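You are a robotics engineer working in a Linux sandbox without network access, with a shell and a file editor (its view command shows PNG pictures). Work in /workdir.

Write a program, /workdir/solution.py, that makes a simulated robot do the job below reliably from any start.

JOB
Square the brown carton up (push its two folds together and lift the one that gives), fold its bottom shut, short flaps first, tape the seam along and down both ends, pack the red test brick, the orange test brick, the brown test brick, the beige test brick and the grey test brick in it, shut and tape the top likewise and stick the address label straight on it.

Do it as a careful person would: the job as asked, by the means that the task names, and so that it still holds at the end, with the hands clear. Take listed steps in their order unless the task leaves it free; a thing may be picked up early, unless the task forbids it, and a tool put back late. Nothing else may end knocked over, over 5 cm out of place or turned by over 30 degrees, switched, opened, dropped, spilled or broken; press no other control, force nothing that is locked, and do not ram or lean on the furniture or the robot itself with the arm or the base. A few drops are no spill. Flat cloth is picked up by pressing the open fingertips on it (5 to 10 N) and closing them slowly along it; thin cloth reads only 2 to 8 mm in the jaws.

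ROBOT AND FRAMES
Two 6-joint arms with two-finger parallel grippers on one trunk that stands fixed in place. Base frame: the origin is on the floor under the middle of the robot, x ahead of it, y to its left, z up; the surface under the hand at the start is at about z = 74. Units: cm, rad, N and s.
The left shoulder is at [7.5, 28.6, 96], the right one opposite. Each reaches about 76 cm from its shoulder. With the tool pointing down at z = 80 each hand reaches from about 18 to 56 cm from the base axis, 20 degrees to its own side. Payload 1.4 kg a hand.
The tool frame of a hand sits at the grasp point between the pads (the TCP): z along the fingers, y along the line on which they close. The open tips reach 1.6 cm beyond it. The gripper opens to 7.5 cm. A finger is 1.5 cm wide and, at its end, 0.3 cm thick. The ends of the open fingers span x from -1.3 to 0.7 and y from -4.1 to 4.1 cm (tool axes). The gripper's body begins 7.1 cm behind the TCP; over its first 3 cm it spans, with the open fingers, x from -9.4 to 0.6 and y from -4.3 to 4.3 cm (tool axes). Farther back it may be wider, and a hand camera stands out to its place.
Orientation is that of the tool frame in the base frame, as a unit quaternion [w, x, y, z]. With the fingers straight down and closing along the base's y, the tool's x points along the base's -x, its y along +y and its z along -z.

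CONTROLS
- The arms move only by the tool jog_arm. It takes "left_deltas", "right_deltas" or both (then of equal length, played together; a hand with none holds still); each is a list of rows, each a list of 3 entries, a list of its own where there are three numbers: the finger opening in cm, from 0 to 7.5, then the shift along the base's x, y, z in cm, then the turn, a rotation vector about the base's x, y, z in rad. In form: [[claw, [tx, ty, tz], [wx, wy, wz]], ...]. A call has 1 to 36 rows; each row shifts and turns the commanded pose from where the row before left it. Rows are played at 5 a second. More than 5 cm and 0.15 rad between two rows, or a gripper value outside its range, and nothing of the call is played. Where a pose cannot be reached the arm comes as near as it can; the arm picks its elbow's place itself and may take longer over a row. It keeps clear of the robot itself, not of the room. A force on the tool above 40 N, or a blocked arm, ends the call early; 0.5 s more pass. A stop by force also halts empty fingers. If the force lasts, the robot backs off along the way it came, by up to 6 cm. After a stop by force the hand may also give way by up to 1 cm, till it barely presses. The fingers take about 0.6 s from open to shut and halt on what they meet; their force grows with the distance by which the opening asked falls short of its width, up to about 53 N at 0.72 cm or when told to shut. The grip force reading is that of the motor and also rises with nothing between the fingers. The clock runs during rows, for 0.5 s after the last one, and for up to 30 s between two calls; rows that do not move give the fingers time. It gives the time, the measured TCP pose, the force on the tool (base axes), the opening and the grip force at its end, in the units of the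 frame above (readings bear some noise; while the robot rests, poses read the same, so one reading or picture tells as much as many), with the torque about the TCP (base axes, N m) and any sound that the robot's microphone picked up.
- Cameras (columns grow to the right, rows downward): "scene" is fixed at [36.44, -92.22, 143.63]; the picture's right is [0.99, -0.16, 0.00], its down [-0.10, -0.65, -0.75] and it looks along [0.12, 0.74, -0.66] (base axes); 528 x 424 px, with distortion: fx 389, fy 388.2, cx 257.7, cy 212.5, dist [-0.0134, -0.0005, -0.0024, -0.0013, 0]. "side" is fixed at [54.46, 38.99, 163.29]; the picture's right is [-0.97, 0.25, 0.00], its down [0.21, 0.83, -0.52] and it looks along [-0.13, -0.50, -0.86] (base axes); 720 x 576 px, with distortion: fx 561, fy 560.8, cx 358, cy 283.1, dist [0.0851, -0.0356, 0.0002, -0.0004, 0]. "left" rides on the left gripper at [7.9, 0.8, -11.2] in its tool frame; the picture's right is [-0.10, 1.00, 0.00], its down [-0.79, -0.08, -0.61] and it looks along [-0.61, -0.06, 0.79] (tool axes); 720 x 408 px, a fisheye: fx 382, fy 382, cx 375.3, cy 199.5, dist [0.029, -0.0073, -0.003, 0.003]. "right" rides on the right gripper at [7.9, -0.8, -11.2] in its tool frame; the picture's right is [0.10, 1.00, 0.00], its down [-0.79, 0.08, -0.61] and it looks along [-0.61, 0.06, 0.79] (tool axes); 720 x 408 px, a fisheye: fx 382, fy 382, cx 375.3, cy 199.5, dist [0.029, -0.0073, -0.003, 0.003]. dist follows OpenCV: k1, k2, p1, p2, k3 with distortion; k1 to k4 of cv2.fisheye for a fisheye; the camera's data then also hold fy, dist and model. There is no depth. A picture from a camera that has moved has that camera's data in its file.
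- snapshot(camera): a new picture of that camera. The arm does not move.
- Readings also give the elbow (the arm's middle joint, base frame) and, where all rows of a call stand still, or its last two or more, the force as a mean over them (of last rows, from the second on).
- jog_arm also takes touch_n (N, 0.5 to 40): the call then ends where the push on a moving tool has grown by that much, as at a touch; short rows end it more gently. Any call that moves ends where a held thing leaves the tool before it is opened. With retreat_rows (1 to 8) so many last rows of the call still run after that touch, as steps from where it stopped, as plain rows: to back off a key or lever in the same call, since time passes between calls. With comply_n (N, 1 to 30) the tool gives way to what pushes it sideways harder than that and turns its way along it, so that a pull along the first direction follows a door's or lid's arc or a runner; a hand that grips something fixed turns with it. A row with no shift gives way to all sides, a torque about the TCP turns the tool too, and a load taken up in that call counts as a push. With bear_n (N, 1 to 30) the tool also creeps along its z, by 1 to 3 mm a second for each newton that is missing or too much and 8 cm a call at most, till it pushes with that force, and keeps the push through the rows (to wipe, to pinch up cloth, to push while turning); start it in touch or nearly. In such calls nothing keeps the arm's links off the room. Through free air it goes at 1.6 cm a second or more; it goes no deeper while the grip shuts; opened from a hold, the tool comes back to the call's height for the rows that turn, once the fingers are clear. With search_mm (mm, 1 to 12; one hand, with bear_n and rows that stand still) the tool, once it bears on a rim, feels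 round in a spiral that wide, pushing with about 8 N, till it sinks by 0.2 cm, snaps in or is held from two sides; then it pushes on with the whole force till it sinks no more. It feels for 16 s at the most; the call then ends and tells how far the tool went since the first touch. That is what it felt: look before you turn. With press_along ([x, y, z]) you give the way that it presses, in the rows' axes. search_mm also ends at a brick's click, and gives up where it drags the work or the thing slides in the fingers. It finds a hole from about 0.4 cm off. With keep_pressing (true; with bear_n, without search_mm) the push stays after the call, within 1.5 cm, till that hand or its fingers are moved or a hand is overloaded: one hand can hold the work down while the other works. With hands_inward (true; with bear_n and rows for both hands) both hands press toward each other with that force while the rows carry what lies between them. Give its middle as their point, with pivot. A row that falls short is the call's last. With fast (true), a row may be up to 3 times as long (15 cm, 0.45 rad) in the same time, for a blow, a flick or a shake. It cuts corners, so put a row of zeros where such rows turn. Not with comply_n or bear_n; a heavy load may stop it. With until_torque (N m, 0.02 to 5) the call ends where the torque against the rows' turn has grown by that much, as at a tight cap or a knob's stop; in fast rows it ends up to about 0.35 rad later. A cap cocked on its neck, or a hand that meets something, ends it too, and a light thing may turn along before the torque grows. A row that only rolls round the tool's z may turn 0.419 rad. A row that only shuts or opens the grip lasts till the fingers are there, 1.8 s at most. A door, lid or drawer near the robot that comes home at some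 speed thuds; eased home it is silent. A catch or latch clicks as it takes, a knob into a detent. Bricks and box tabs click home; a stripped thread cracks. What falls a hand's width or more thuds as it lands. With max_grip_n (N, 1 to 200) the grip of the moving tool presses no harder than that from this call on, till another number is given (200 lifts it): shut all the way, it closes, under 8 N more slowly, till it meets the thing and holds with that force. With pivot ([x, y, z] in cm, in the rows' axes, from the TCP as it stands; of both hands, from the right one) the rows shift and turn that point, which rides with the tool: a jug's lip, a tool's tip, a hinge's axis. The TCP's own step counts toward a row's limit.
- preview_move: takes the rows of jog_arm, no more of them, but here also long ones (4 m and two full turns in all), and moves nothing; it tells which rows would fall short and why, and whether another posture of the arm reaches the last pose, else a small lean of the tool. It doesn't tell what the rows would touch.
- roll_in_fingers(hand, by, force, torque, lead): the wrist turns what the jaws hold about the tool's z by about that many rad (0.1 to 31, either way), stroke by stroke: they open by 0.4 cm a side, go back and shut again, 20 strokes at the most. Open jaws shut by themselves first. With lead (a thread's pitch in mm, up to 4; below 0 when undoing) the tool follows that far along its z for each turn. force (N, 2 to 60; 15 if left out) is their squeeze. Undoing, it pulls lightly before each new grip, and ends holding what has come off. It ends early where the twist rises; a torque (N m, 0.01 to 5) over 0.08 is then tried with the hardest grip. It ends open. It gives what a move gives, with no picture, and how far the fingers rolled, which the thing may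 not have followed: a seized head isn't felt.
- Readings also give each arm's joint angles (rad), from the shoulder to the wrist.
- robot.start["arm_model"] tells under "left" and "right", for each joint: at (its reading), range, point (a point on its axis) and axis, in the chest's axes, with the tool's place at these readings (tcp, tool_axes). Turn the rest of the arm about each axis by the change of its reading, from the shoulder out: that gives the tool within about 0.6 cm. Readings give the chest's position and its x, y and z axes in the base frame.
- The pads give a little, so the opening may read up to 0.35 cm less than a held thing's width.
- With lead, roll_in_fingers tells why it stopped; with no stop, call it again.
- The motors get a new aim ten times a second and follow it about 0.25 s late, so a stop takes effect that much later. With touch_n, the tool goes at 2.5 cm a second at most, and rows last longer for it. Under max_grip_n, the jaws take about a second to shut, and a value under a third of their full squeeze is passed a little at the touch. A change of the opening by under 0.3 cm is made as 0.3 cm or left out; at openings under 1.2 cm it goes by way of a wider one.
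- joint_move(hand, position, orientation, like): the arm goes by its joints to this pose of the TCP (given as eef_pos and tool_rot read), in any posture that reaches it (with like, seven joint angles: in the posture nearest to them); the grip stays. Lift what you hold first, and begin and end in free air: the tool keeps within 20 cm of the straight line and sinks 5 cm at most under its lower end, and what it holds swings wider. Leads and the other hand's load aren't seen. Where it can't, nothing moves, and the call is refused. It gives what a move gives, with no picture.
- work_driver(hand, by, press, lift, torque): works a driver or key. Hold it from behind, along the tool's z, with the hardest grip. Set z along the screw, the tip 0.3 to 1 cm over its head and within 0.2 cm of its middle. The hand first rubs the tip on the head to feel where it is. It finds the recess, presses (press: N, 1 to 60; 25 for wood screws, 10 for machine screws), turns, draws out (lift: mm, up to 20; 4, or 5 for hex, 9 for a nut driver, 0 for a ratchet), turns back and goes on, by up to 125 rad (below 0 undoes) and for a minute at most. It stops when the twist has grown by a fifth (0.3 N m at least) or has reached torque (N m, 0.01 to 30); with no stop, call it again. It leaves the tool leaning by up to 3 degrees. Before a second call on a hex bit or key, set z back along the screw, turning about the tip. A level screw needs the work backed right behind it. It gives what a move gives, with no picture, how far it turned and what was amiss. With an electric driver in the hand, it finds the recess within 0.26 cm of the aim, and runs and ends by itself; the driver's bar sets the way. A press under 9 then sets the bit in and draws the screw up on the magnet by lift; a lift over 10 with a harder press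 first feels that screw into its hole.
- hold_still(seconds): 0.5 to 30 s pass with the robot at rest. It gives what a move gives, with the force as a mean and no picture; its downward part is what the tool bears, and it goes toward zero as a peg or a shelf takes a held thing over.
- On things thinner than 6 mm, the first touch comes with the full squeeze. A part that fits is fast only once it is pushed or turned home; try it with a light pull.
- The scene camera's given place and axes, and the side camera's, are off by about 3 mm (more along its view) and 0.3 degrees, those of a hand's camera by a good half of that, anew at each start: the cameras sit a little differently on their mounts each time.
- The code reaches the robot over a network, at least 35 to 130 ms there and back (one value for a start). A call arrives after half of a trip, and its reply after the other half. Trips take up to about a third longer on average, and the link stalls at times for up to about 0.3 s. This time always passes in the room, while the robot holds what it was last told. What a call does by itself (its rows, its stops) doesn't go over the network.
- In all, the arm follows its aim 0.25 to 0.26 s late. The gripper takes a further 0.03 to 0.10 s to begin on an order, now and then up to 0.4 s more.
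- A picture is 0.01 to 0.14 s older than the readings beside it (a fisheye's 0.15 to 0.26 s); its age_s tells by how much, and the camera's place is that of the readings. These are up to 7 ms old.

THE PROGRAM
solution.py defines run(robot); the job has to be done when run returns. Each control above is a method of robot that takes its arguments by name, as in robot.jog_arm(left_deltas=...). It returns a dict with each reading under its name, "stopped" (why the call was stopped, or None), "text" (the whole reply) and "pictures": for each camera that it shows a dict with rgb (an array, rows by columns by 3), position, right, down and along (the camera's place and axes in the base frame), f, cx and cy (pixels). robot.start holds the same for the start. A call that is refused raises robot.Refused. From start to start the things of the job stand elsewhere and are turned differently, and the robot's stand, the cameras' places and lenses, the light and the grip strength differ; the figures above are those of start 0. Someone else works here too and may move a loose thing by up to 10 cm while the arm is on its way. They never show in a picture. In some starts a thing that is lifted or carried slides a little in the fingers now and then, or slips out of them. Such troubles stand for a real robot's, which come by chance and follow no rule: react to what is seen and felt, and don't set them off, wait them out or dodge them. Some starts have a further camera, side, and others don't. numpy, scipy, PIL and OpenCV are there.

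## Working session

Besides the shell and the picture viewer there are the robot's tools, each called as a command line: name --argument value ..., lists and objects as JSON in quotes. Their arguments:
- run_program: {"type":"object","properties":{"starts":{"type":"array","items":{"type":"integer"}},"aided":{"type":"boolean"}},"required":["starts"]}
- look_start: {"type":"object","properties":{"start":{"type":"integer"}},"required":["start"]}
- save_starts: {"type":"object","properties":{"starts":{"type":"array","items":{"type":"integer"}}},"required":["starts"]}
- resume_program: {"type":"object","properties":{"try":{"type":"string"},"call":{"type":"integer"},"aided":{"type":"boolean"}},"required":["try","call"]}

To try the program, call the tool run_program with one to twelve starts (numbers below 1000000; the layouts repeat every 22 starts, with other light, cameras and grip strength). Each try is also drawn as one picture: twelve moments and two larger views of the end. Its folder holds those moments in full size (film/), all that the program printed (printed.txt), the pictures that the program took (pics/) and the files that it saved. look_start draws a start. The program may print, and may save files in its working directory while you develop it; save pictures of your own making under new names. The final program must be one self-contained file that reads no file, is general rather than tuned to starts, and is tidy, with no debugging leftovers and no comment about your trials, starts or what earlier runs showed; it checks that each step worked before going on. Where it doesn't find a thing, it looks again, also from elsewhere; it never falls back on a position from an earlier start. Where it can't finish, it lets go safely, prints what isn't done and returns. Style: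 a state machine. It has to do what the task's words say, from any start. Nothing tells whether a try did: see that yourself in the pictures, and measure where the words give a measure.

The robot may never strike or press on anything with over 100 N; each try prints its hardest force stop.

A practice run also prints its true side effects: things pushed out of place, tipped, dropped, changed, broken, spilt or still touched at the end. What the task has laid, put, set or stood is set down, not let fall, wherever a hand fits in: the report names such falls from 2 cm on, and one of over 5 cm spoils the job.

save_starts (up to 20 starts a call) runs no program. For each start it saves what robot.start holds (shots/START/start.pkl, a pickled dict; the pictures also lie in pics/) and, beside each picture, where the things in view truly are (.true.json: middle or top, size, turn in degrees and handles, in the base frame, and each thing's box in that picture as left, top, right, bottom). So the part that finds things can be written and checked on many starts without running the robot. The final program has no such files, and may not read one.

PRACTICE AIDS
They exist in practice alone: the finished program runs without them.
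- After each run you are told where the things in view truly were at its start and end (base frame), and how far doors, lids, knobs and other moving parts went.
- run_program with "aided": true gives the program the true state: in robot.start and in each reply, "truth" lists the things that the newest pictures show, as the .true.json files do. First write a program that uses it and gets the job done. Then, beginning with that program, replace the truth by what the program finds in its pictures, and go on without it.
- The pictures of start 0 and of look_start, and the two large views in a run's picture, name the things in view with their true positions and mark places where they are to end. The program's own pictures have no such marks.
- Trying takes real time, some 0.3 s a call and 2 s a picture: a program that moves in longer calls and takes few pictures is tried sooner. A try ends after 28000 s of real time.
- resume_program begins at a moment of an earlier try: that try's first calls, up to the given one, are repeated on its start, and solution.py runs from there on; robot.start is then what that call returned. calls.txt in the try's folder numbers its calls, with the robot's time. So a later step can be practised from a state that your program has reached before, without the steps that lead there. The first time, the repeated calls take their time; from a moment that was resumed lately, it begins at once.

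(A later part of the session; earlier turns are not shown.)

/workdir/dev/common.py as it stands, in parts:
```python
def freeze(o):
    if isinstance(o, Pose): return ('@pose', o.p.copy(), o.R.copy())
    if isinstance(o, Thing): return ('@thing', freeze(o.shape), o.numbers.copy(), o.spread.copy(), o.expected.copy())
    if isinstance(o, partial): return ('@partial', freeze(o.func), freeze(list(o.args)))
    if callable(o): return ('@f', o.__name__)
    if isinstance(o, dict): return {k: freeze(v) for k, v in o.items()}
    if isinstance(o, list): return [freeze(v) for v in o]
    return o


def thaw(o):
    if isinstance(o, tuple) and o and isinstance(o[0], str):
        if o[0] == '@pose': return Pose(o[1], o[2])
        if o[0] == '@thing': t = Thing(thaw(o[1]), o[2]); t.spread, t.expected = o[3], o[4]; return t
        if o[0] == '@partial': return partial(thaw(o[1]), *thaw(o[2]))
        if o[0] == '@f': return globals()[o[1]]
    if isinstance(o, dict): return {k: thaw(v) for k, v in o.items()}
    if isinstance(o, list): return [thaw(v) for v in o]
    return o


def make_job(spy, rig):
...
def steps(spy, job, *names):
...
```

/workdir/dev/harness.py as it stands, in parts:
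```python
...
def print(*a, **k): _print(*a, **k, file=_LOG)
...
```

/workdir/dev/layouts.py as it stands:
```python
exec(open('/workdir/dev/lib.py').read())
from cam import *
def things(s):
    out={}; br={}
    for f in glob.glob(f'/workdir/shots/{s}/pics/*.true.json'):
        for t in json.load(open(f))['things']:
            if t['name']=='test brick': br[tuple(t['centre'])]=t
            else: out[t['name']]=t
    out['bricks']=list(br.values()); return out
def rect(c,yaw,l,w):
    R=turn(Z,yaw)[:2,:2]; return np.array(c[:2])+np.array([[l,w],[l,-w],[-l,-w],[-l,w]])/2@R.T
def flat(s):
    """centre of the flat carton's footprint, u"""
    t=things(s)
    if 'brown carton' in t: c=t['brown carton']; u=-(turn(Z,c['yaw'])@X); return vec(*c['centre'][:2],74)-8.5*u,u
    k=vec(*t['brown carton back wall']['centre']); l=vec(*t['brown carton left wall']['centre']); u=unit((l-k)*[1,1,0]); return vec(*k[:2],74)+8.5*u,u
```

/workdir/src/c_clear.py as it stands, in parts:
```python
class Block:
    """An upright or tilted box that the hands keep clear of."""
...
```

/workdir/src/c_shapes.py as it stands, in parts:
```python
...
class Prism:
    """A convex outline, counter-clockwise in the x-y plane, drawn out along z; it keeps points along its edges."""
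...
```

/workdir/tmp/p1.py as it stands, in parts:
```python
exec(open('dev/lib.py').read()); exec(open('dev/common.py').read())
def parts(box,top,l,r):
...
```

run_program --starts '[88,93,105,104]' --aided true

```text
start 88: the program crashed; ended at 57 s after 24 calls; force stops 0; side effects: carton gun is still touched; picture: runs/056_start88/film.png
truly, at the start (base frame, cm): brown carton middle [46.6, -28.2, 74.2], turned -61.0 degrees; test brick middle [32.8, -7.7, 75.6], turned -122.0 degrees; brown carton inside top [42.7, -30.3, 82.8], turned -61.0 degrees; test brick middle [44.5, -3.2, 75.6], turned -171.0 degrees; test brick middle [46.0, 20.8, 75.6], turned 151.0 degrees; test brick middle [36.4, 11.6, 75.6], turned -100.0 degrees; test brick middle [45.9, 7.2, 75.6], turned -55.0 degrees; address label middle [58.7, -6.2, 81.5], turned -91.0 degrees; brown carton left bottom flap middle [37.0, -29.4, 74.9], turned to 0.0 degrees (shut 90.0, open 0.0); brown carton left wall middle [44.9, -25.1, 74.9], turned to 2.0 degrees (shut 90.0, open 0.0); brown carton front bottom flap middle [38.3, -32.7, 74.2], turned to 0.0 degrees (shut 90.0, open 0.0); brown carton left top flap middle [52.8, -20.8, 74.9], turned to 0.0 degrees (shut 90.0, open 0.0); brown carton front top flap middle [54.8, -23.7, 74.2], turned to 0.0 degrees (shut 90.0, open 0.0); brown carton back bottom flap middle [46.5, -47.6, 75.2], turned to 0.0 degrees (shut 90.0, open 0.0); brown carton back wall middle [54.7, -43.1, 75.2], turned to 178.0 degrees (shut 90.0, open 0.0); label feeder middle [61.3, -6.2, 77.7], turned -91.0 degrees
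truly, at the end (base frame, cm): brown carton middle [46.6, -28.2, 74.2], turned -61.0 degrees; test brick middle [32.8, -7.7, 75.6], turned -122.0 degrees; brown carton inside top [42.7, -30.3, 82.8], turned -61.0 degrees; test brick middle [44.5, -3.2, 75.6], turned -171.0 degrees; test brick middle [46.0, 20.8, 75.6], turned 151.0 degrees; test brick middle [36.4, 11.6, 75.6], turned -100.0 degrees; test brick middle [45.9, 7.2, 75.6], turned -55.0 degrees; address label middle [58.7, -6.2, 81.5], turned -91.0 degrees; red tape gun middle [53.6, -67.6, 77.4], turned 30.0 degrees; brown carton right bottom flap middle [48.5, -50.5, 74.5], turned to -0.0 degrees (shut 90.0, open 0.0); brown carton back bottom flap middle [46.5, -47.6, 75.2], turned to 0.0 degrees (shut 90.0, open 0.0); brown carton back wall middle [54.7, -43.1, 75.2], turned to 178.0 degrees (shut 90.0, open 0.0); label feeder middle [61.3, -6.2, 77.7], turned -91.0 degrees; brown carton back top flap middle [63.0, -38.7, 75.2], turned to 0.0 degrees (shut 90.0, open 0.0); brown carton left top flap middle [52.8, -20.8, 74.9], turned to 0.0 degrees (shut 90.0, open 0.0); brown carton front bottom flap middle [38.3, -32.7, 74.2], turned to 0.0 degrees (shut 90.0, open 0.0)
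truly, parts that move: brown carton left bottom flap turns from 90 (shut) to 0 (open) degrees: 0 at the start, 0 to 0 on the way, 0 at the end; brown carton left wall turns from 90 (shut) to 0 (open) degrees: 2 at the start, 2 to 2 on the way, 2 at the end; brown carton front bottom flap turns from 90 (shut) to 0 (open) degrees: 0 at the start, 0 to 0 on the way, 0 at the end; brown carton left top flap turns from 90 (shut) to 0 (open) degrees: 0 at the start, 0 to 0 on the way, 0 at the end; brown carton front top flap turns from 90 (shut) to 0 (open) degrees: 0 at the start, 0 to 0 on the way, 0 at the end; brown carton back bottom flap turns from 90 (shut) to 0 (open) degrees: 0 at the start, 0 to 0 on the way, 0 at the end; brown carton back wall turns from 90 (shut) to 0 (open) degrees: 178 at the start, 178 to 178 on the way, 178 at the end; brown carton right bottom flap turns from 90 (shut) to 0 (open) degrees: -0 at the start, -0 to -0 on the way, -0 at the end
", line 1568, in run
    experiment(spy, rig)
    ~~~~~~~~~~^^^^^^^^^^
  File "solution.py", line 1635, in experiment
    job=make_job(spy,rig); steps(spy,job,'survey','clear_gun','slide_carton','square','stand_up','stage_gun','short_flaps','long_flaps','tape')
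                           ~~~~~^^^^^^^^^^^^^^^^^^^^^^^^^^^^^^^^^^^^^^^^^^^^^^^^^^^^^^^^^^^^^^^^^^^^^^^^^^^^^^^^^^^^^^^^^^^^^^^^^^^^^^^^^^^^^^^
  File "solution.py", line 1625, in steps
    getattr(job, n)(); break
    ~~~~~~~~~~~~~~~^^
  File "solution.py", line 1131, in clear_gun
    self.move_gun(next((p for p in PARKING if clearance(body_points(gun_shape(p)), [room, lying]) > 0.5), PARKING[-1]))
    ~~~~~~~~~~~~~^^^^^^^^^^^^^^^^^^^^^^^^^^^^^^^^^^^^^^^^^^^^^^^^^^^^^^^^^^^^^^^^^^^^^^^^^^^^^^^^^^^^^^^^^^^^^^^^^^^^^^
  File "solution.py", line 1077, in move_gun
    self.take_gun(max(CARRY, key=lambda grip: min(self.reach(grip, self.gun.numbers, place), 20)))
    ~~~~~~~~~~~~~^^^^^^^^^^^^^^^^^^^^^^^^^^^^^^^^^^^^^^^^^^^^^^^^^^^^^^^^^^^^^^^^^^^^^^^^^^^^^^^^^
  File "solution.py", line 1053, in take_gun
    rig.move(right=[self.with_gun(lying), self.with_gun(lying.shifted(rise * Z))], speed=1)
    ~~~~~~~~^^^^^^^^^^^^^^^^^^^^^^^^^^^^^^^^^^^^^^^^^^^^^^^^^^^^^^^^^^^^^^^^^^^^^^^^^^^^^^^
  File "solution.py", line 302, in move
    return self.play({h: path + [path[-1]] * rest for h, path in paths.items()}, **(options or {}))
           ~~~~~~~~~^^^^^^^^^^^^^^^^^^^^^^^^^^^^^^^^^^^^^^^^^^^^^^^^^^^^^^^^^^^^^^^^^^^^^^^^^^^^^^^
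  File "solution.py", line 278, in play
    self.last = self.robot.jog_arm(**rows, **options)
                ~~~~~~~~~~~~~~~~~~^^^^^^^^^^^^^^^^^^^
  File "solution.py", line 1501, in call
    self.flush()
    ~~~~~~~~~~^^
  File "solution.py", line 1522, in flush
    self.saved[n] = _pk.dumps(dict(aim={h: (self.rig.aim[h].p, self.rig.aim[h].R) for h in HANDS}, sent={h: (self.rig.sent[h].p, self.rig.sent[h].R) for h in HANDS}, drag=self.rig.drag, claw=self.rig.claw, extra=self.extra, last={k: v for k, v in self.rig.last.items() if k not in ('pictures', 'truth', 'arm_model')}))
                    ~~~~~~~~~^^^^^^^^^^^^^^^^^^^^^^^^^^^^^^^^^^^^^^^^^^^^^^^^^^^^^^^^^^^^^^^^^^^^^^^^^^^^^^^^^^^^^^^^^^^^^^^^^^^^^^^^^^^^^^^^^^^^^^^^^^^^^^^^^^^^^^^^^^^^^^^^^^^^^^^^^^^^^^^^^^^^^^^^^^^^^^^^^^^^^^^^^^^^^^^^^^^^^^^^^^^^^^^^^^^^^^^^^^^^^^^^^^^^^^^^^^^^^^^^^^^^^^^^^^^^^^^^^^^^^^^^^^^^^^^^^^^^^^^^^^^^^^^^^
_pickle.PicklingError: Can't pickle <class '<run_path>.Pose'>: import of module '<run_path>' failed

start 93: the program crashed; ended at 57 s after 24 calls; force stops 0; side effects: carton gun is still touched; picture: runs/056_start93/film.png
truly, at the start (base frame, cm): test brick middle [41.5, 0.0, 75.6], turned 161.0 degrees; brown carton inside top [47.5, -26.5, 82.8], turned -90.0 degrees; test brick middle [62.4, 11.6, 75.6], turned 161.0 degrees; test brick middle [46.0, -10.4, 75.6], turned 5.0 degrees; test brick middle [50.2, 13.1, 75.6], turned 167.0 degrees; test brick middle [55.0, -6.0, 75.6], turned -97.0 degrees; address label middle [63.5, -2.0, 81.5], turned -90.0 degrees; brown carton left bottom flap middle [43.0, -23.0, 74.9], turned to 0.0 degrees (shut 90.0, open 0.0); brown carton front bottom flap middle [42.6, -26.5, 74.2], turned to 0.0 degrees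 (shut 90.0, open 0.0); brown carton left wall middle [52.0, -23.0, 74.9], turned to 2.0 degrees (shut 90.0, open 0.0); brown carton back bottom flap middle [42.6, -43.5, 75.2], turned to 0.0 degrees (shut 90.0, open 0.0); brown carton right bottom flap middle [43.0, -47.0, 74.5], turned to -0.0 degrees (shut 90.0, open 0.0); brown carton left top flap middle [61.0, -23.0, 74.9], turned to 0.0 degrees (shut 90.0, open 0.0); brown carton back wall middle [52.0, -43.5, 75.2], turned to 178.0 degrees (shut 90.0, open 0.0); brown carton front top flap middle [61.4, -26.5, 74.2], turned to 0.0 degrees (shut 90.0, open 0.0); brown carton right wall middle [52.0, -47.0, 74.5], turned to 2.0 degrees (shut 90.0, open 0.0)
truly, at the end (base frame, cm): test brick middle [41.5, 0.0, 75.6], turned 161.0 degrees; brown carton inside top [47.5, -26.5, 82.8], turned -90.0 degrees; test brick middle [62.4, 11.6, 75.6], turned 161.0 degrees; test brick middle [46.0, -10.4, 75.6], turned 5.0 degrees; test brick middle [50.2, 13.1, 75.6], turned 167.0 degrees; test brick middle [55.0, -6.0, 75.6], turned -97.0 degrees; address label middle [63.5, -2.0, 81.5], turned -90.0 degrees; red tape gun middle [53.4, -68.7, 76.9], turned 11.0 degrees; brown carton right wall middle [52.0, -47.0, 74.5], turned to 2.0 degrees (shut 90.0, open 0.0); brown carton right bottom flap middle [43.0, -47.0, 74.5], turned to -0.0 degrees (shut 90.0, open 0.0); brown carton right top flap middle [61.0, -47.0, 74.5], turned to -0.0 degrees (shut 90.0, open 0.0); brown carton back wall middle [52.0, -43.5, 75.2], turned to 178.0 degrees (shut 90.0, open 0.0); brown carton back bottom flap middle [42.6, -43.5, 75.2], turned to 0.0 degrees (shut 90.0, open 0.0); brown carton back top flap middle [61.4, -43.5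, 75.2], turned to 0.0 degrees (shut 90.0, open 0.0); label feeder middle [66.1, -2.0, 77.7], turned -90.0 degrees; brown carton left bottom flap middle [43.0, -23.0, 74.9], turned to 0.0 degrees (shut 90.0, open 0.0)
truly, parts that move: brown carton left bottom flap turns from 90 (shut) to 0 (open) degrees: 0 at the start, 0 to 0 on the way, 0 at the end; brown carton front bottom flap turns from 90 (shut) to 0 (open) degrees: 0 at the start, 0 to 0 on the way, 0 at the end; brown carton left wall turns from 90 (shut) to 0 (open) degrees: 2 at the start, 2 to 2 on the way, 2 at the end; brown carton back bottom flap turns from 90 (shut) to 0 (open) degrees: 0 at the start, 0 to 0 on the way, 0 at the end; brown carton right bottom flap turns from 90 (shut) to 0 (open) degrees: -0 at the start, -0 to -0 on the way, -0 at the end; brown carton left top flap turns from 90 (shut) to 0 (open) degrees: 0 at the start, 0 to 0 on the way, 0 at the end; brown carton back wall turns from 90 (shut) to 0 (open) degrees: 178 at the start, 178 to 178 on the way, 178 at the end; brown carton front top flap turns from 90 (shut) to 0 (open) degrees: 0 at the start, 0 to 0 on the way, 0 at the end
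", line 1568, in run
    experiment(spy, rig)
    ~~~~~~~~~~^^^^^^^^^^
  File "solution.py", line 1635, in experiment
    job=make_job(spy,rig); steps(spy,job,'survey','clear_gun','slide_carton','square','stand_up','stage_gun','short_flaps','long_flaps','tape')
                           ~~~~~^^^^^^^^^^^^^^^^^^^^^^^^^^^^^^^^^^^^^^^^^^^^^^^^^^^^^^^^^^^^^^^^^^^^^^^^^^^^^^^^^^^^^^^^^^^^^^^^^^^^^^^^^^^^^^^
  File "solution.py", line 1625, in steps
    getattr(job, n)(); break
    ~~~~~~~~~~~~~~~^^
  File "solution.py", line 1131, in clear_gun
    self.move_gun(next((p for p in PARKING if clearance(body_points(gun_shape(p)), [room, lying]) > 0.5), PARKING[-1]))
    ~~~~~~~~~~~~~^^^^^^^^^^^^^^^^^^^^^^^^^^^^^^^^^^^^^^^^^^^^^^^^^^^^^^^^^^^^^^^^^^^^^^^^^^^^^^^^^^^^^^^^^^^^^^^^^^^^^^
  File "solution.py", line 1077, in move_gun
    self.take_gun(max(CARRY, key=lambda grip: min(self.reach(grip, self.gun.numbers, place), 20)))
    ~~~~~~~~~~~~~^^^^^^^^^^^^^^^^^^^^^^^^^^^^^^^^^^^^^^^^^^^^^^^^^^^^^^^^^^^^^^^^^^^^^^^^^^^^^^^^^
  File "solution.py", line 1053, in take_gun
    rig.move(right=[self.with_gun(lying), self.with_gun(lying.shifted(rise * Z))], speed=1)
    ~~~~~~~~^^^^^^^^^^^^^^^^^^^^^^^^^^^^^^^^^^^^^^^^^^^^^^^^^^^^^^^^^^^^^^^^^^^^^^^^^^^^^^^
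  File "solution.py", line 302, in move
    return self.play({h: path + [path[-1]] * rest for h, path in paths.items()}, **(options or {}))
           ~~~~~~~~~^^^^^^^^^^^^^^^^^^^^^^^^^^^^^^^^^^^^^^^^^^^^^^^^^^^^^^^^^^^^^^^^^^^^^^^^^^^^^^^
  File "solution.py", line 278, in play
    self.last = self.robot.jog_arm(**rows, **options)
                ~~~~~~~~~~~~~~~~~~^^^^^^^^^^^^^^^^^^^
  File "solution.py", line 1501, in call
    self.flush()
    ~~~~~~~~~~^^
  File "solution.py", line 1522, in flush
    self.saved[n] = _pk.dumps(dict(aim={h: (self.rig.aim[h].p, self.rig.aim[h].R) for h in HANDS}, sent={h: (self.rig.sent[h].p, self.rig.sent[h].R) for h in HANDS}, drag=self.rig.drag, claw=self.rig.claw, extra=self.extra, last={k: v for k, v in self.rig.last.items() if k not in ('pictures', 'truth', 'arm_model')}))
                    ~~~~~~~~~^^^^^^^^^^^^^^^^^^^^^^^^^^^^^^^^^^^^^^^^^^^^^^^^^^^^^^^^^^^^^^^^^^^^^^^^^^^^^^^^^^^^^^^^^^^^^^^^^^^^^^^^^^^^^^^^^^^^^^^^^^^^^^^^^^^^^^^^^^^^^^^^^^^^^^^^^^^^^^^^^^^^^^^^^^^^^^^^^^^^^^^^^^^^^^^^^^^^^^^^^^^^^^^^^^^^^^^^^^^^^^^^^^^^^^^^^^^^^^^^^^^^^^^^^^^^^^^^^^^^^^^^^^^^^^^^^^^^^^^^^^^^^^^^^
_pickle.PicklingError: Can't pickle <class '<run_path>.Pose'>: import of module '<run_path>' failed

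start 105: the program crashed; ended at 57 s after 24 calls; force stops 0; side effects: carton gun is still touched; picture: runs/056_start105/film.png
truly, at the start (base frame, cm): brown carton middle [48.4, -13.6, 74.2], turned -71.0 degrees; test brick middle [61.1, 32.3, 75.6], turned 88.0 degrees; brown carton inside top [44.2, -15.1, 82.8], turned -71.0 degrees; test brick middle [38.6, 10.4, 75.6], turned -9.0 degrees; test brick middle [49.1, 8.0, 75.6], turned -82.0 degrees; test brick middle [45.0, 31.7, 75.6], turned 88.0 degrees; test brick middle [53.9, 19.7, 75.6], turned 26.0 degrees; address label middle [66.4, 12.6, 81.5], turned -84.0 degrees; brown carton left bottom flap middle [38.7, -13.3, 74.9], turned to 0.0 degrees (shut 90.0, open 0.0); brown carton front bottom flap middle [39.5, -16.7, 74.2], turned to 0.0 degrees (shut 90.0, open 0.0); brown carton left wall middle [47.2, -10.3, 74.9], turned to 2.0 degrees (shut 90.0, open 0.0); brown carton left top flap middle [55.7, -7.4, 74.9], turned to 0.0 degrees (shut 90.0, open 0.0); brown carton front top flap middle [57.2, -10.6, 74.2], turned to 0.0 degrees (shut 90.0, open 0.0); brown carton back bottom flap middle [45.0, -32.8, 75.2], turned to 0.0 degrees (shut 90.0, open 0.0); brown carton back wall middle [53.9, -29.7, 75.2], turned to 178.0 degrees (shut 90.0, open 0.0)
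truly, at the end (base frame, cm): brown carton middle [48.4, -13.6, 74.2], turned -71.0 degrees; test brick middle [61.1, 32.3, 75.6], turned 88.0 degrees; brown carton inside top [44.2, -15.1, 82.8], turned -71.0 degrees; test brick middle [38.6, 10.4, 75.6], turned -9.0 degrees; test brick middle [49.1, 8.0, 75.6], turned -82.0 degrees; test brick middle [45.0, 31.7, 75.6], turned 88.0 degrees; test brick middle [53.9, 19.7, 75.6], turned 26.0 degrees; address label middle [66.4, 12.6, 81.5], turned -84.0 degrees; red tape gun middle [61.5, -51.9, 76.9], turned 12.0 degrees; brown carton right bottom flap middle [46.6, -36.0, 74.5], turned to -0.0 degrees (shut 90.0, open 0.0); brown carton right wall middle [55.1, -33.0, 74.5], turned to 2.0 degrees (shut 90.0, open 0.0); brown carton back bottom flap middle [45.0, -32.8, 75.2], turned to 0.0 degrees (shut 90.0, open 0.0); brown carton back wall middle [53.9, -29.7, 75.2], turned to 178.0 degrees (shut 90.0, open 0.0); brown carton right top flap middle [63.6, -30.1, 74.5], turned to -0.0 degrees (shut 90.0, open 0.0); brown carton back top flap middle [62.8, -26.6, 75.2], turned to 0.0 degrees (shut 90.0, open 0.0); brown carton left wall middle [47.2, -10.3, 74.9], turned to 2.0 degrees (shut 90.0, open 0.0)
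truly, parts that move: brown carton left bottom flap turns from 90 (shut) to 0 (open) degrees: 0 at the start, 0 to 0 on the way, 0 at the end; brown carton front bottom flap turns from 90 (shut) to 0 (open) degrees: 0 at the start, 0 to 0 on the way, 0 at the end; brown carton left wall turns from 90 (shut) to 0 (open) degrees: 2 at the start, 2 to 2 on the way, 2 at the end; brown carton left top flap turns from 90 (shut) to 0 (open) degrees: 0 at the start, 0 to 0 on the way, 0 at the end; brown carton front top flap turns from 90 (shut) to 0 (open) degrees: 0 at the start, 0 to 0 on the way, 0 at the end; brown carton back bottom flap turns from 90 (shut) to 0 (open) degrees: 0 at the start, 0 to 0 on the way, 0 at the end; brown carton back wall turns from 90 (shut) to 0 (open) degrees: 178 at the start, 178 to 178 on the way, 178 at the end; brown carton right bottom flap turns from 90 (shut) to 0 (open) degrees: -0 at the start, -0 to -0 on the way, -0 at the end
", line 1568, in run
    experiment(spy, rig)
    ~~~~~~~~~~^^^^^^^^^^
  File "solution.py", line 1635, in experiment
    job=make_job(spy,rig); steps(spy,job,'survey','clear_gun','slide_carton','square','stand_up','stage_gun','short_flaps','long_flaps','tape')
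                           ~~~~~^^^^^^^^^^^^^^^^^^^^^^^^^^^^^^^^^^^^^^^^^^^^^^^^^^^^^^^^^^^^^^^^^^^^^^^^^^^^^^^^^^^^^^^^^^^^^^^^^^^^^^^^^^^^^^^
  File "solution.py", line 1625, in steps
    getattr(job, n)(); break
    ~~~~~~~~~~~~~~~^^
  File "solution.py", line 1131, in clear_gun
    self.move_gun(next((p for p in PARKING if clearance(body_points(gun_shape(p)), [room, lying]) > 0.5), PARKING[-1]))
    ~~~~~~~~~~~~~^^^^^^^^^^^^^^^^^^^^^^^^^^^^^^^^^^^^^^^^^^^^^^^^^^^^^^^^^^^^^^^^^^^^^^^^^^^^^^^^^^^^^^^^^^^^^^^^^^^^^^
  File "solution.py", line 1077, in move_gun
    self.take_gun(max(CARRY, key=lambda grip: min(self.reach(grip, self.gun.numbers, place), 20)))
    ~~~~~~~~~~~~~^^^^^^^^^^^^^^^^^^^^^^^^^^^^^^^^^^^^^^^^^^^^^^^^^^^^^^^^^^^^^^^^^^^^^^^^^^^^^^^^^
  File "solution.py", line 1053, in take_gun
    rig.move(right=[self.with_gun(lying), self.with_gun(lying.shifted(rise * Z))], speed=1)
    ~~~~~~~~^^^^^^^^^^^^^^^^^^^^^^^^^^^^^^^^^^^^^^^^^^^^^^^^^^^^^^^^^^^^^^^^^^^^^^^^^^^^^^^
  File "solution.py", line 302, in move
    return self.play({h: path + [path[-1]] * rest for h, path in paths.items()}, **(options or {}))
           ~~~~~~~~~^^^^^^^^^^^^^^^^^^^^^^^^^^^^^^^^^^^^^^^^^^^^^^^^^^^^^^^^^^^^^^^^^^^^^^^^^^^^^^^
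  File "solution.py", line 278, in play
    self.last = self.robot.jog_arm(**rows, **options)
                ~~~~~~~~~~~~~~~~~~^^^^^^^^^^^^^^^^^^^
  File "solution.py", line 1501, in call
    self.flush()
    ~~~~~~~~~~^^
  File "solution.py", line 1522, in flush
    self.saved[n] = _pk.dumps(dict(aim={h: (self.rig.aim[h].p, self.rig.aim[h].R) for h in HANDS}, sent={h: (self.rig.sent[h].p, self.rig.sent[h].R) for h in HANDS}, drag=self.rig.drag, claw=self.rig.claw, extra=self.extra, last={k: v for k, v in self.rig.last.items() if k not in ('pictures', 'truth', 'arm_model')}))
                    ~~~~~~~~~^^^^^^^^^^^^^^^^^^^^^^^^^^^^^^^^^^^^^^^^^^^^^^^^^^^^^^^^^^^^^^^^^^^^^^^^^^^^^^^^^^^^^^^^^^^^^^^^^^^^^^^^^^^^^^^^^^^^^^^^^^^^^^^^^^^^^^^^^^^^^^^^^^^^^^^^^^^^^^^^^^^^^^^^^^^^^^^^^^^^^^^^^^^^^^^^^^^^^^^^^^^^^^^^^^^^^^^^^^^^^^^^^^^^^^^^^^^^^^^^^^^^^^^^^^^^^^^^^^^^^^^^^^^^^^^^^^^^^^^^^^^^^^^^^
_pickle.PicklingError: Can't pickle <class '<run_path>.Pose'>: import of module '<run_path>' failed

start 104: the program crashed; ended at 57 s after 26 calls; force stops 0; side effects: carton gun is still touched; picture: runs/056_start104/film.png
truly, at the start (base frame, cm): brown carton middle [45.1, -23.4, 74.2], turned -77.0 degrees; test brick middle [37.1, 27.7, 75.6], turned -15.0 degrees; brown carton inside top [40.7, -24.4, 82.8], turned -77.0 degrees; test brick middle [40.3, 5.7, 75.6], turned -17.0 degrees; test brick middle [28.6, -3.7, 75.6], turned 31.0 degrees; test brick middle [34.7, 14.3, 75.6], turned -9.0 degrees; test brick middle [47.9, 17.0, 75.6], turned -171.0 degrees; address label middle [54.4, 1.0, 81.5], turned -111.0 degrees; brown carton left bottom flap middle [35.5, -22.0, 74.9], turned to 0.0 degrees (shut 90.0, open 0.0); brown carton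 front bottom flap middle [36.0, -25.5, 74.2], turned to 0.0 degrees (shut 90.0, open 0.0); brown carton left wall middle [44.3, -19.9, 74.9], turned to 2.0 degrees (shut 90.0, open 0.0); brown carton left top flap middle [53.0, -17.9, 74.9], turned to 0.0 degrees (shut 90.0, open 0.0); brown carton front top flap middle [54.2, -21.2, 74.2], turned to 0.0 degrees (shut 90.0, open 0.0); brown carton back bottom flap middle [39.9, -42.1, 75.2], turned to 0.0 degrees (shut 90.0, open 0.0); brown carton back wall middle [49.0, -39.9, 75.2], turned to 178.0 degrees (shut 90.0, open 0.0); label feeder middle [56.8, 0.0, 77.7], turned -111.0 degrees
truly, at the end (base frame, cm): brown carton middle [45.1, -23.4, 74.2], turned -77.0 degrees; test brick middle [37.1, 27.7, 75.6], turned -15.0 degrees; brown carton inside top [40.7, -24.4, 82.8], turned -77.0 degrees; test brick middle [40.3, 5.7, 75.6], turned -17.0 degrees; test brick middle [28.6, -3.7, 75.6], turned 31.0 degrees; test brick middle [34.7, 14.3, 75.6], turned -9.0 degrees; test brick middle [47.9, 17.0, 75.6], turned -171.0 degrees; address label middle [54.4, 1.0, 81.5], turned -111.0 degrees; red tape gun middle [50.3, -60.1, 76.9], turned -6.0 degrees; brown carton right bottom flap middle [41.1, -45.4, 74.5], turned to -0.0 degrees (shut 90.0, open 0.0); brown carton right wall middle [49.8, -43.3, 74.5], turned to 2.0 degrees (shut 90.0, open 0.0); brown carton back bottom flap middle [39.9, -42.1, 75.2], turned to 0.0 degrees (shut 90.0, open 0.0); brown carton back wall middle [49.0, -39.9, 75.2], turned to 178.0 degrees (shut 90.0, open 0.0); label feeder middle [56.8, 0.0, 77.7], turned -111.0 degrees; brown carton back top flap middle [58.2, -37.7, 75.2], turned to 0.0 degrees (shut 90.0, open 0.0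); brown carton front bottom flap middle [36.0, -25.5, 74.2], turned to 0.0 degrees (shut 90.0, open 0.0)
truly, parts that move: brown carton left bottom flap turns from 90 (shut) to 0 (open) degrees: 0 at the start, 0 to 0 on the way, 0 at the end; brown carton front bottom flap turns from 90 (shut) to 0 (open) degrees: 0 at the start, 0 to 0 on the way, 0 at the end; brown carton left wall turns from 90 (shut) to 0 (open) degrees: 2 at the start, 2 to 2 on the way, 2 at the end; brown carton left top flap turns from 90 (shut) to 0 (open) degrees: 0 at the start, 0 to 0 on the way, 0 at the end; brown carton front top flap turns from 90 (shut) to 0 (open) degrees: 0 at the start, 0 to 0 on the way, 0 at the end; brown carton back bottom flap turns from 90 (shut) to 0 (open) degrees: 0 at the start, 0 to 0 on the way, 0 at the end; brown carton back wall turns from 90 (shut) to 0 (open) degrees: 178 at the start, 178 to 178 on the way, 178 at the end; brown carton back top flap turns from 90 (shut) to 0 (open) degrees: 0 at the start, 0 to 0 on the way, 0 at the end
", line 1568, in run
    experiment(spy, rig)
    ~~~~~~~~~~^^^^^^^^^^
  File "solution.py", line 1635, in experiment
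    job=make_job(spy,rig); steps(spy,job,'survey','clear_gun','slide_carton','square','stand_up','stage_gun','short_flaps','long_flaps','tape')
                           ~~~~~^^^^^^^^^^^^^^^^^^^^^^^^^^^^^^^^^^^^^^^^^^^^^^^^^^^^^^^^^^^^^^^^^^^^^^^^^^^^^^^^^^^^^^^^^^^^^^^^^^^^^^^^^^^^^^^
  File "solution.py", line 1625, in steps
    getattr(job, n)(); break
    ~~~~~~~~~~~~~~~^^
  File "solution.py", line 1131, in clear_gun
    self.move_gun(next((p for p in PARKING if clearance(body_points(gun_shape(p)), [room, lying]) > 0.5), PARKING[-1]))
    ~~~~~~~~~~~~~^^^^^^^^^^^^^^^^^^^^^^^^^^^^^^^^^^^^^^^^^^^^^^^^^^^^^^^^^^^^^^^^^^^^^^^^^^^^^^^^^^^^^^^^^^^^^^^^^^^^^^
  File "solution.py", line 1077, in move_gun
    self.take_gun(max(CARRY, key=lambda grip: min(self.reach(grip, self.gun.numbers, place), 20)))
    ~~~~~~~~~~~~~^^^^^^^^^^^^^^^^^^^^^^^^^^^^^^^^^^^^^^^^^^^^^^^^^^^^^^^^^^^^^^^^^^^^^^^^^^^^^^^^^
  File "solution.py", line 1053, in take_gun
    rig.move(right=[self.with_gun(lying), self.with_gun(lying.shifted(rise * Z))], speed=1)
    ~~~~~~~~^^^^^^^^^^^^^^^^^^^^^^^^^^^^^^^^^^^^^^^^^^^^^^^^^^^^^^^^^^^^^^^^^^^^^^^^^^^^^^^
  File "solution.py", line 302, in move
    return self.play({h: path + [path[-1]] * rest for h, path in paths.items()}, **(options or {}))
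           ~~~~~~~~~^^^^^^^^^^^^^^^^^^^^^^^^^^^^^^^^^^^^^^^^^^^^^^^^^^^^^^^^^^^^^^^^^^^^^^^^^^^^^^^
  File "solution.py", line 278, in play
    self.last = self.robot.jog_arm(**rows, **options)
                ~~~~~~~~~~~~~~~~~~^^^^^^^^^^^^^^^^^^^
  File "solution.py", line 1501, in call
    self.flush()
    ~~~~~~~~~~^^
  File "solution.py", line 1522, in flush
    self.saved[n] = _pk.dumps(dict(aim={h: (self.rig.aim[h].p, self.rig.aim[h].R) for h in HANDS}, sent={h: (self.rig.sent[h].p, self.rig.sent[h].R) for h in HANDS}, drag=self.rig.drag, claw=self.rig.claw, extra=self.extra, last={k: v for k, v in self.rig.last.items() if k not in ('pictures', 'truth', 'arm_model')}))
                    ~~~~~~~~~^^^^^^^^^^^^^^^^^^^^^^^^^^^^^^^^^^^^^^^^^^^^^^^^^^^^^^^^^^^^^^^^^^^^^^^^^^^^^^^^^^^^^^^^^^^^^^^^^^^^^^^^^^^^^^^^^^^^^^^^^^^^^^^^^^^^^^^^^^^^^^^^^^^^^^^^^^^^^^^^^^^^^^^^^^^^^^^^^^^^^^^^^^^^^^^^^^^^^^^^^^^^^^^^^^^^^^^^^^^^^^^^^^^^^^^^^^^^^^^^^^^^^^^^^^^^^^^^^^^^^^^^^^^^^^^^^^^^^^^^^^^^^^^^^
_pickle.PicklingError: Can't pickle <class '<run_path>.Pose'>: import of module '<run_path>' failed
```

```bash
cd /workdir && python3 - <<'E'
s=open('dev/common.py').read()
s=s.replace("    if isinstance(o, list): return [freeze(v) for v in o]\n","    if isinstance(o, list): return [freeze(v) for v in o]\n    if isinstance(o, tuple): return ('@tuple', [freeze(v) for v in o])\n    if isinstance(o, Prism): return ('@prism', dict(o.__dict__))\n    if isinstance(o, Block): return ('@block', freeze(o.pose), o.half * 2)\n")
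s=s.replace("        if o[0] == '@f':","        if o[0] == '@tuple': return tuple(thaw(v) for v in o[1])\n        if o[0] == '@block': return Block(thaw(o[1]), o[2])\n        if o[0] == '@prism': p = Prism.__new__(Prism); p.__dict__.update(o[1]); return p\n        if o[0] == '@f':")
open('dev/common.py','w').write(s)
s=open('dev/harness.py').read()
s=s.replace("""        experiment(spy, rig)
    finally:""","""        experiment(spy, rig)
    except Exception:
        import traceback; print('CRASH', '\\n'.join(l[:200] for l in traceback.format_exc().split('\\n') if not l.strip().startswith(('~', '^'))))
    finally:""")
open('dev/harness.py','w').write(s)
E
dev/x <<'E'
def experiment(spy, rig):
    job=make_job(spy,rig); steps(spy,job,'survey','clear_gun','slide_carton','square','stand_up','stage_gun','short_flaps','long_flaps','tape')
E
cat dev/vis.py | head -80
```

```text
built e55
exec(open('/workdir/dev/layouts.py').read()); exec(open('/workdir/dev/dry.py').read().split('\n',1)[1])
import time
class FakeRig:
    def __init__(s,q,w): s.q,s.w=q,w
    def joints(s,h): return np.array(s.q[h],float)
    def width(s,h): return s.w[h]
    def pose(s,h): return ARMS[h].chain(s.joints(h)+ARMS[h].offsets)[0]
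class FakeRobot:
    start={'pictures':{'scene':0,'side':0,'left':0,'right':0}}
def picture(path):
    d=json.load(open(path[:-4]+'.json')); d['rgb']=cv2.imread(path)[...,::-1].copy(); return d
def start_eyes(s):
    st=pickle.load(open(f'/workdir/shots/{s}/start.pkl','rb')); rig=FakeRig({h:np.degrees(np.delete(st[h+'_joint angles'],2)) for h in HANDS},{h:7.5 for h in HANDS})
    for a in ARMS.values(): a.calibrate(np.zeros(9))
    e=Eyes(FakeRobot,rig); return e,{n:e.develop(n,st['pictures'][n]) for n in st['pictures']}
def overlay(shot,things,zoom=1,box=None,mask=True):
    im=shot.picture['rgb'][...,::-1].copy()
    if mask: im[shot.free<.5]=im[shot.free<.5]//2+np.uint8([60,0,60])
    x0,y0=0,0
    if box: x0,y0,x1,y1=box; im=im[y0:y1,x0:x1]
    im=cv2.resize(im,None,fx=zoom,fy=zoom,interpolation=cv2.INTER_CUBIC)
    allp=[t.parts() if hasattr(t,'parts') else t for t in things if t is not None]
    for i,parts in enumerate(allp):
        f=shot.edges(parts,[p for k,v in enumerate(allp) if k!=i for p in v],.3)
        if f is None: continue
        owner,local,n,off,w=f; P=np.array([parts[o][0](l) for o,l in zip(owner,local)]); u=shot.project(P)
        for a,o,ww,sc in zip(u,off,w,shot.scale(P)):
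            good=ww>.3 and abs(o)<2.2*math.hypot(.6,.1*sc)
            cv2.circle(im,(int((a[0]-x0+.5)*zoom),int((a[1]-y0+.5)*zoom)),1,(0,255,0) if good else (0,0,255),-1)
    return im
def sheet(ims,cols,path='/workdir/tmp/s.png'):
    h=max(i.shape[0] for i in ims); w=max(i.shape[1] for i in ims); ims=[cv2.copyMakeBorder(i,0,h-i.shape[0],0,w-i.shape[1],0) for i in ims]
    while len(ims)%cols: ims.append(np.zeros_like(ims[0]))
    cv2.imwrite(path,np.vstack([np.hstack(ims[i:i+cols]) for i in range(0,len(ims),cols)]))
def true_gun_numbers(t): return vec(*(vec(*t['handles'][0][:2])+turn(Z,t['yaw'])[:2,:2]@(12.95,2.6)),t['yaw'])
def true_flat(s):
    m,u=flat(s); c=m+8.5*u; return vec(c[0],c[1],math.degrees(math.atan2(u[1],u[0]))-90)
def true_things(s,e,shots):
    """Things at their true places; brick colours from the pictures."""
    tr=things(s); out=[Thing(flat_shape,true_flat(s))]
    for t in tr['bricks']:
        c=max(BRICK_COLOURS,key=lambda c:sum(sh.agreement(sh.probes(brick_shape(c,(*t['centre'][:2],t['yaw']))[:1],.8),np.zeros((1,3)))[0] for sh in shots))
        out.append(Thing(partial(brick_shape,c),(*t['centre'][:2],t['yaw'])))
    return out
def load_survey(s,run=52):
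    data=pickle.load(open(glob.glob(f'/workdir/runs/{run:03d}_start{s}/survey.pkl')[0],'rb'))
    for a in ARMS.values(): a.calibrate(np.zeros(9))
    rig=FakeRig(None,None); rig.calibrate=lambda h,e: ARMS[h].calibrate(e)
    e=Eyes(FakeRobot,rig); shots=[]; truth={}
    for name,p,q,w,t in data:
        p['rgb']=cv2.imdecode(p['png'],1); rig.q,rig.w=q,w; shots.append(e.develop(name,p))
        for x in (t['things'] if isinstance(t,dict) else t or []): truth[(x['name'],tuple(x.get('centre',())))]=x
    return e,shots,list(truth.values())
def true_survey(s):
    e,shots,tr=load_survey(s); e.errors,wb=pickle.load(open(f'/workdir/tmp/tcal{s}.pkl','rb'))
    for h in HANDS: ARMS[h].calibrate(e.errors[h][6:])
    for x,w in zip(shots,wb): x.wobble=w.copy(); x.pose=x.place(e.errors[x.name],x.wobble); x.mask_arms()
    return e,shots,tr
def layout(s):
    t=things(s); l=t['address label']; f=true_flat(s)
    bricks=[Block(level((*b['centre'],),b['yaw']),BRICK) for b in t['bricks']]
    feeder=Block(level((*l['centre'][:2],77.75),l['yaw']+90)*Pose((2.6,0,0)),(11.8,12,7.5))
    return level((*f[:2],TABLE),f[2]),bricks,feeder

def dry_job(s,**k):
    j,r=dry(**k); t=things(s); l=t['address label']
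    j.carton=Thing(flat_shape,true_flat(s)); j.gun=Thing(gun_shape,pickle.load(open('/workdir/tmp/guns.pkl','rb'))[s]); j.gun_home=j.gun.numbers.copy(); j.label=Thing(label_shape,(*l['centre'][:2],l['yaw']+90))
    j.bricks={c:Thing(partial(brick_shape,c),(*b['centre'][:2],b['yaw'])) for c,b in zip(BRICK_COLOURS,t['bricks'])}
    j.look=lambda *a,**k: True; j.holds_gun=lambda: True; r.job=j; return j,r
_P=None
def fake_shot(hand,poses,w=7.5):
    global _P
    if _P is None: _P=pickle.load(open('/workdir/shots/4/start.pkl','rb'))['pictures']
    rig=FakeRig({h:NOMINAL[h].solve(poses[h])[0] for h in HANDS},{h:w for h in HANDS}); p=dict(_P[hand])
    if hand in HANDS:
        s=1 if hand=='left' else -1; C=poses[hand]*Pose((7.9,.8*s,-11.2),np.column_stack([(-.1*s,1,0),(-.79,-.08*s,-.61),(-.61,-.06*s,.79)]))
        p.update(position=C.p,right=C.R[:,0],down=C.R[:,1],along=C.R[:,2])
    x=Shot(hand,p,rig); x.pose=x.given; x.mask_arms(); return x
def visible(shot,parts):
    P=np.vstack([a(b.points) for a,b in parts]); return (shot.sample(shot.free,shot.project(P)[None])>.9).mean()
```

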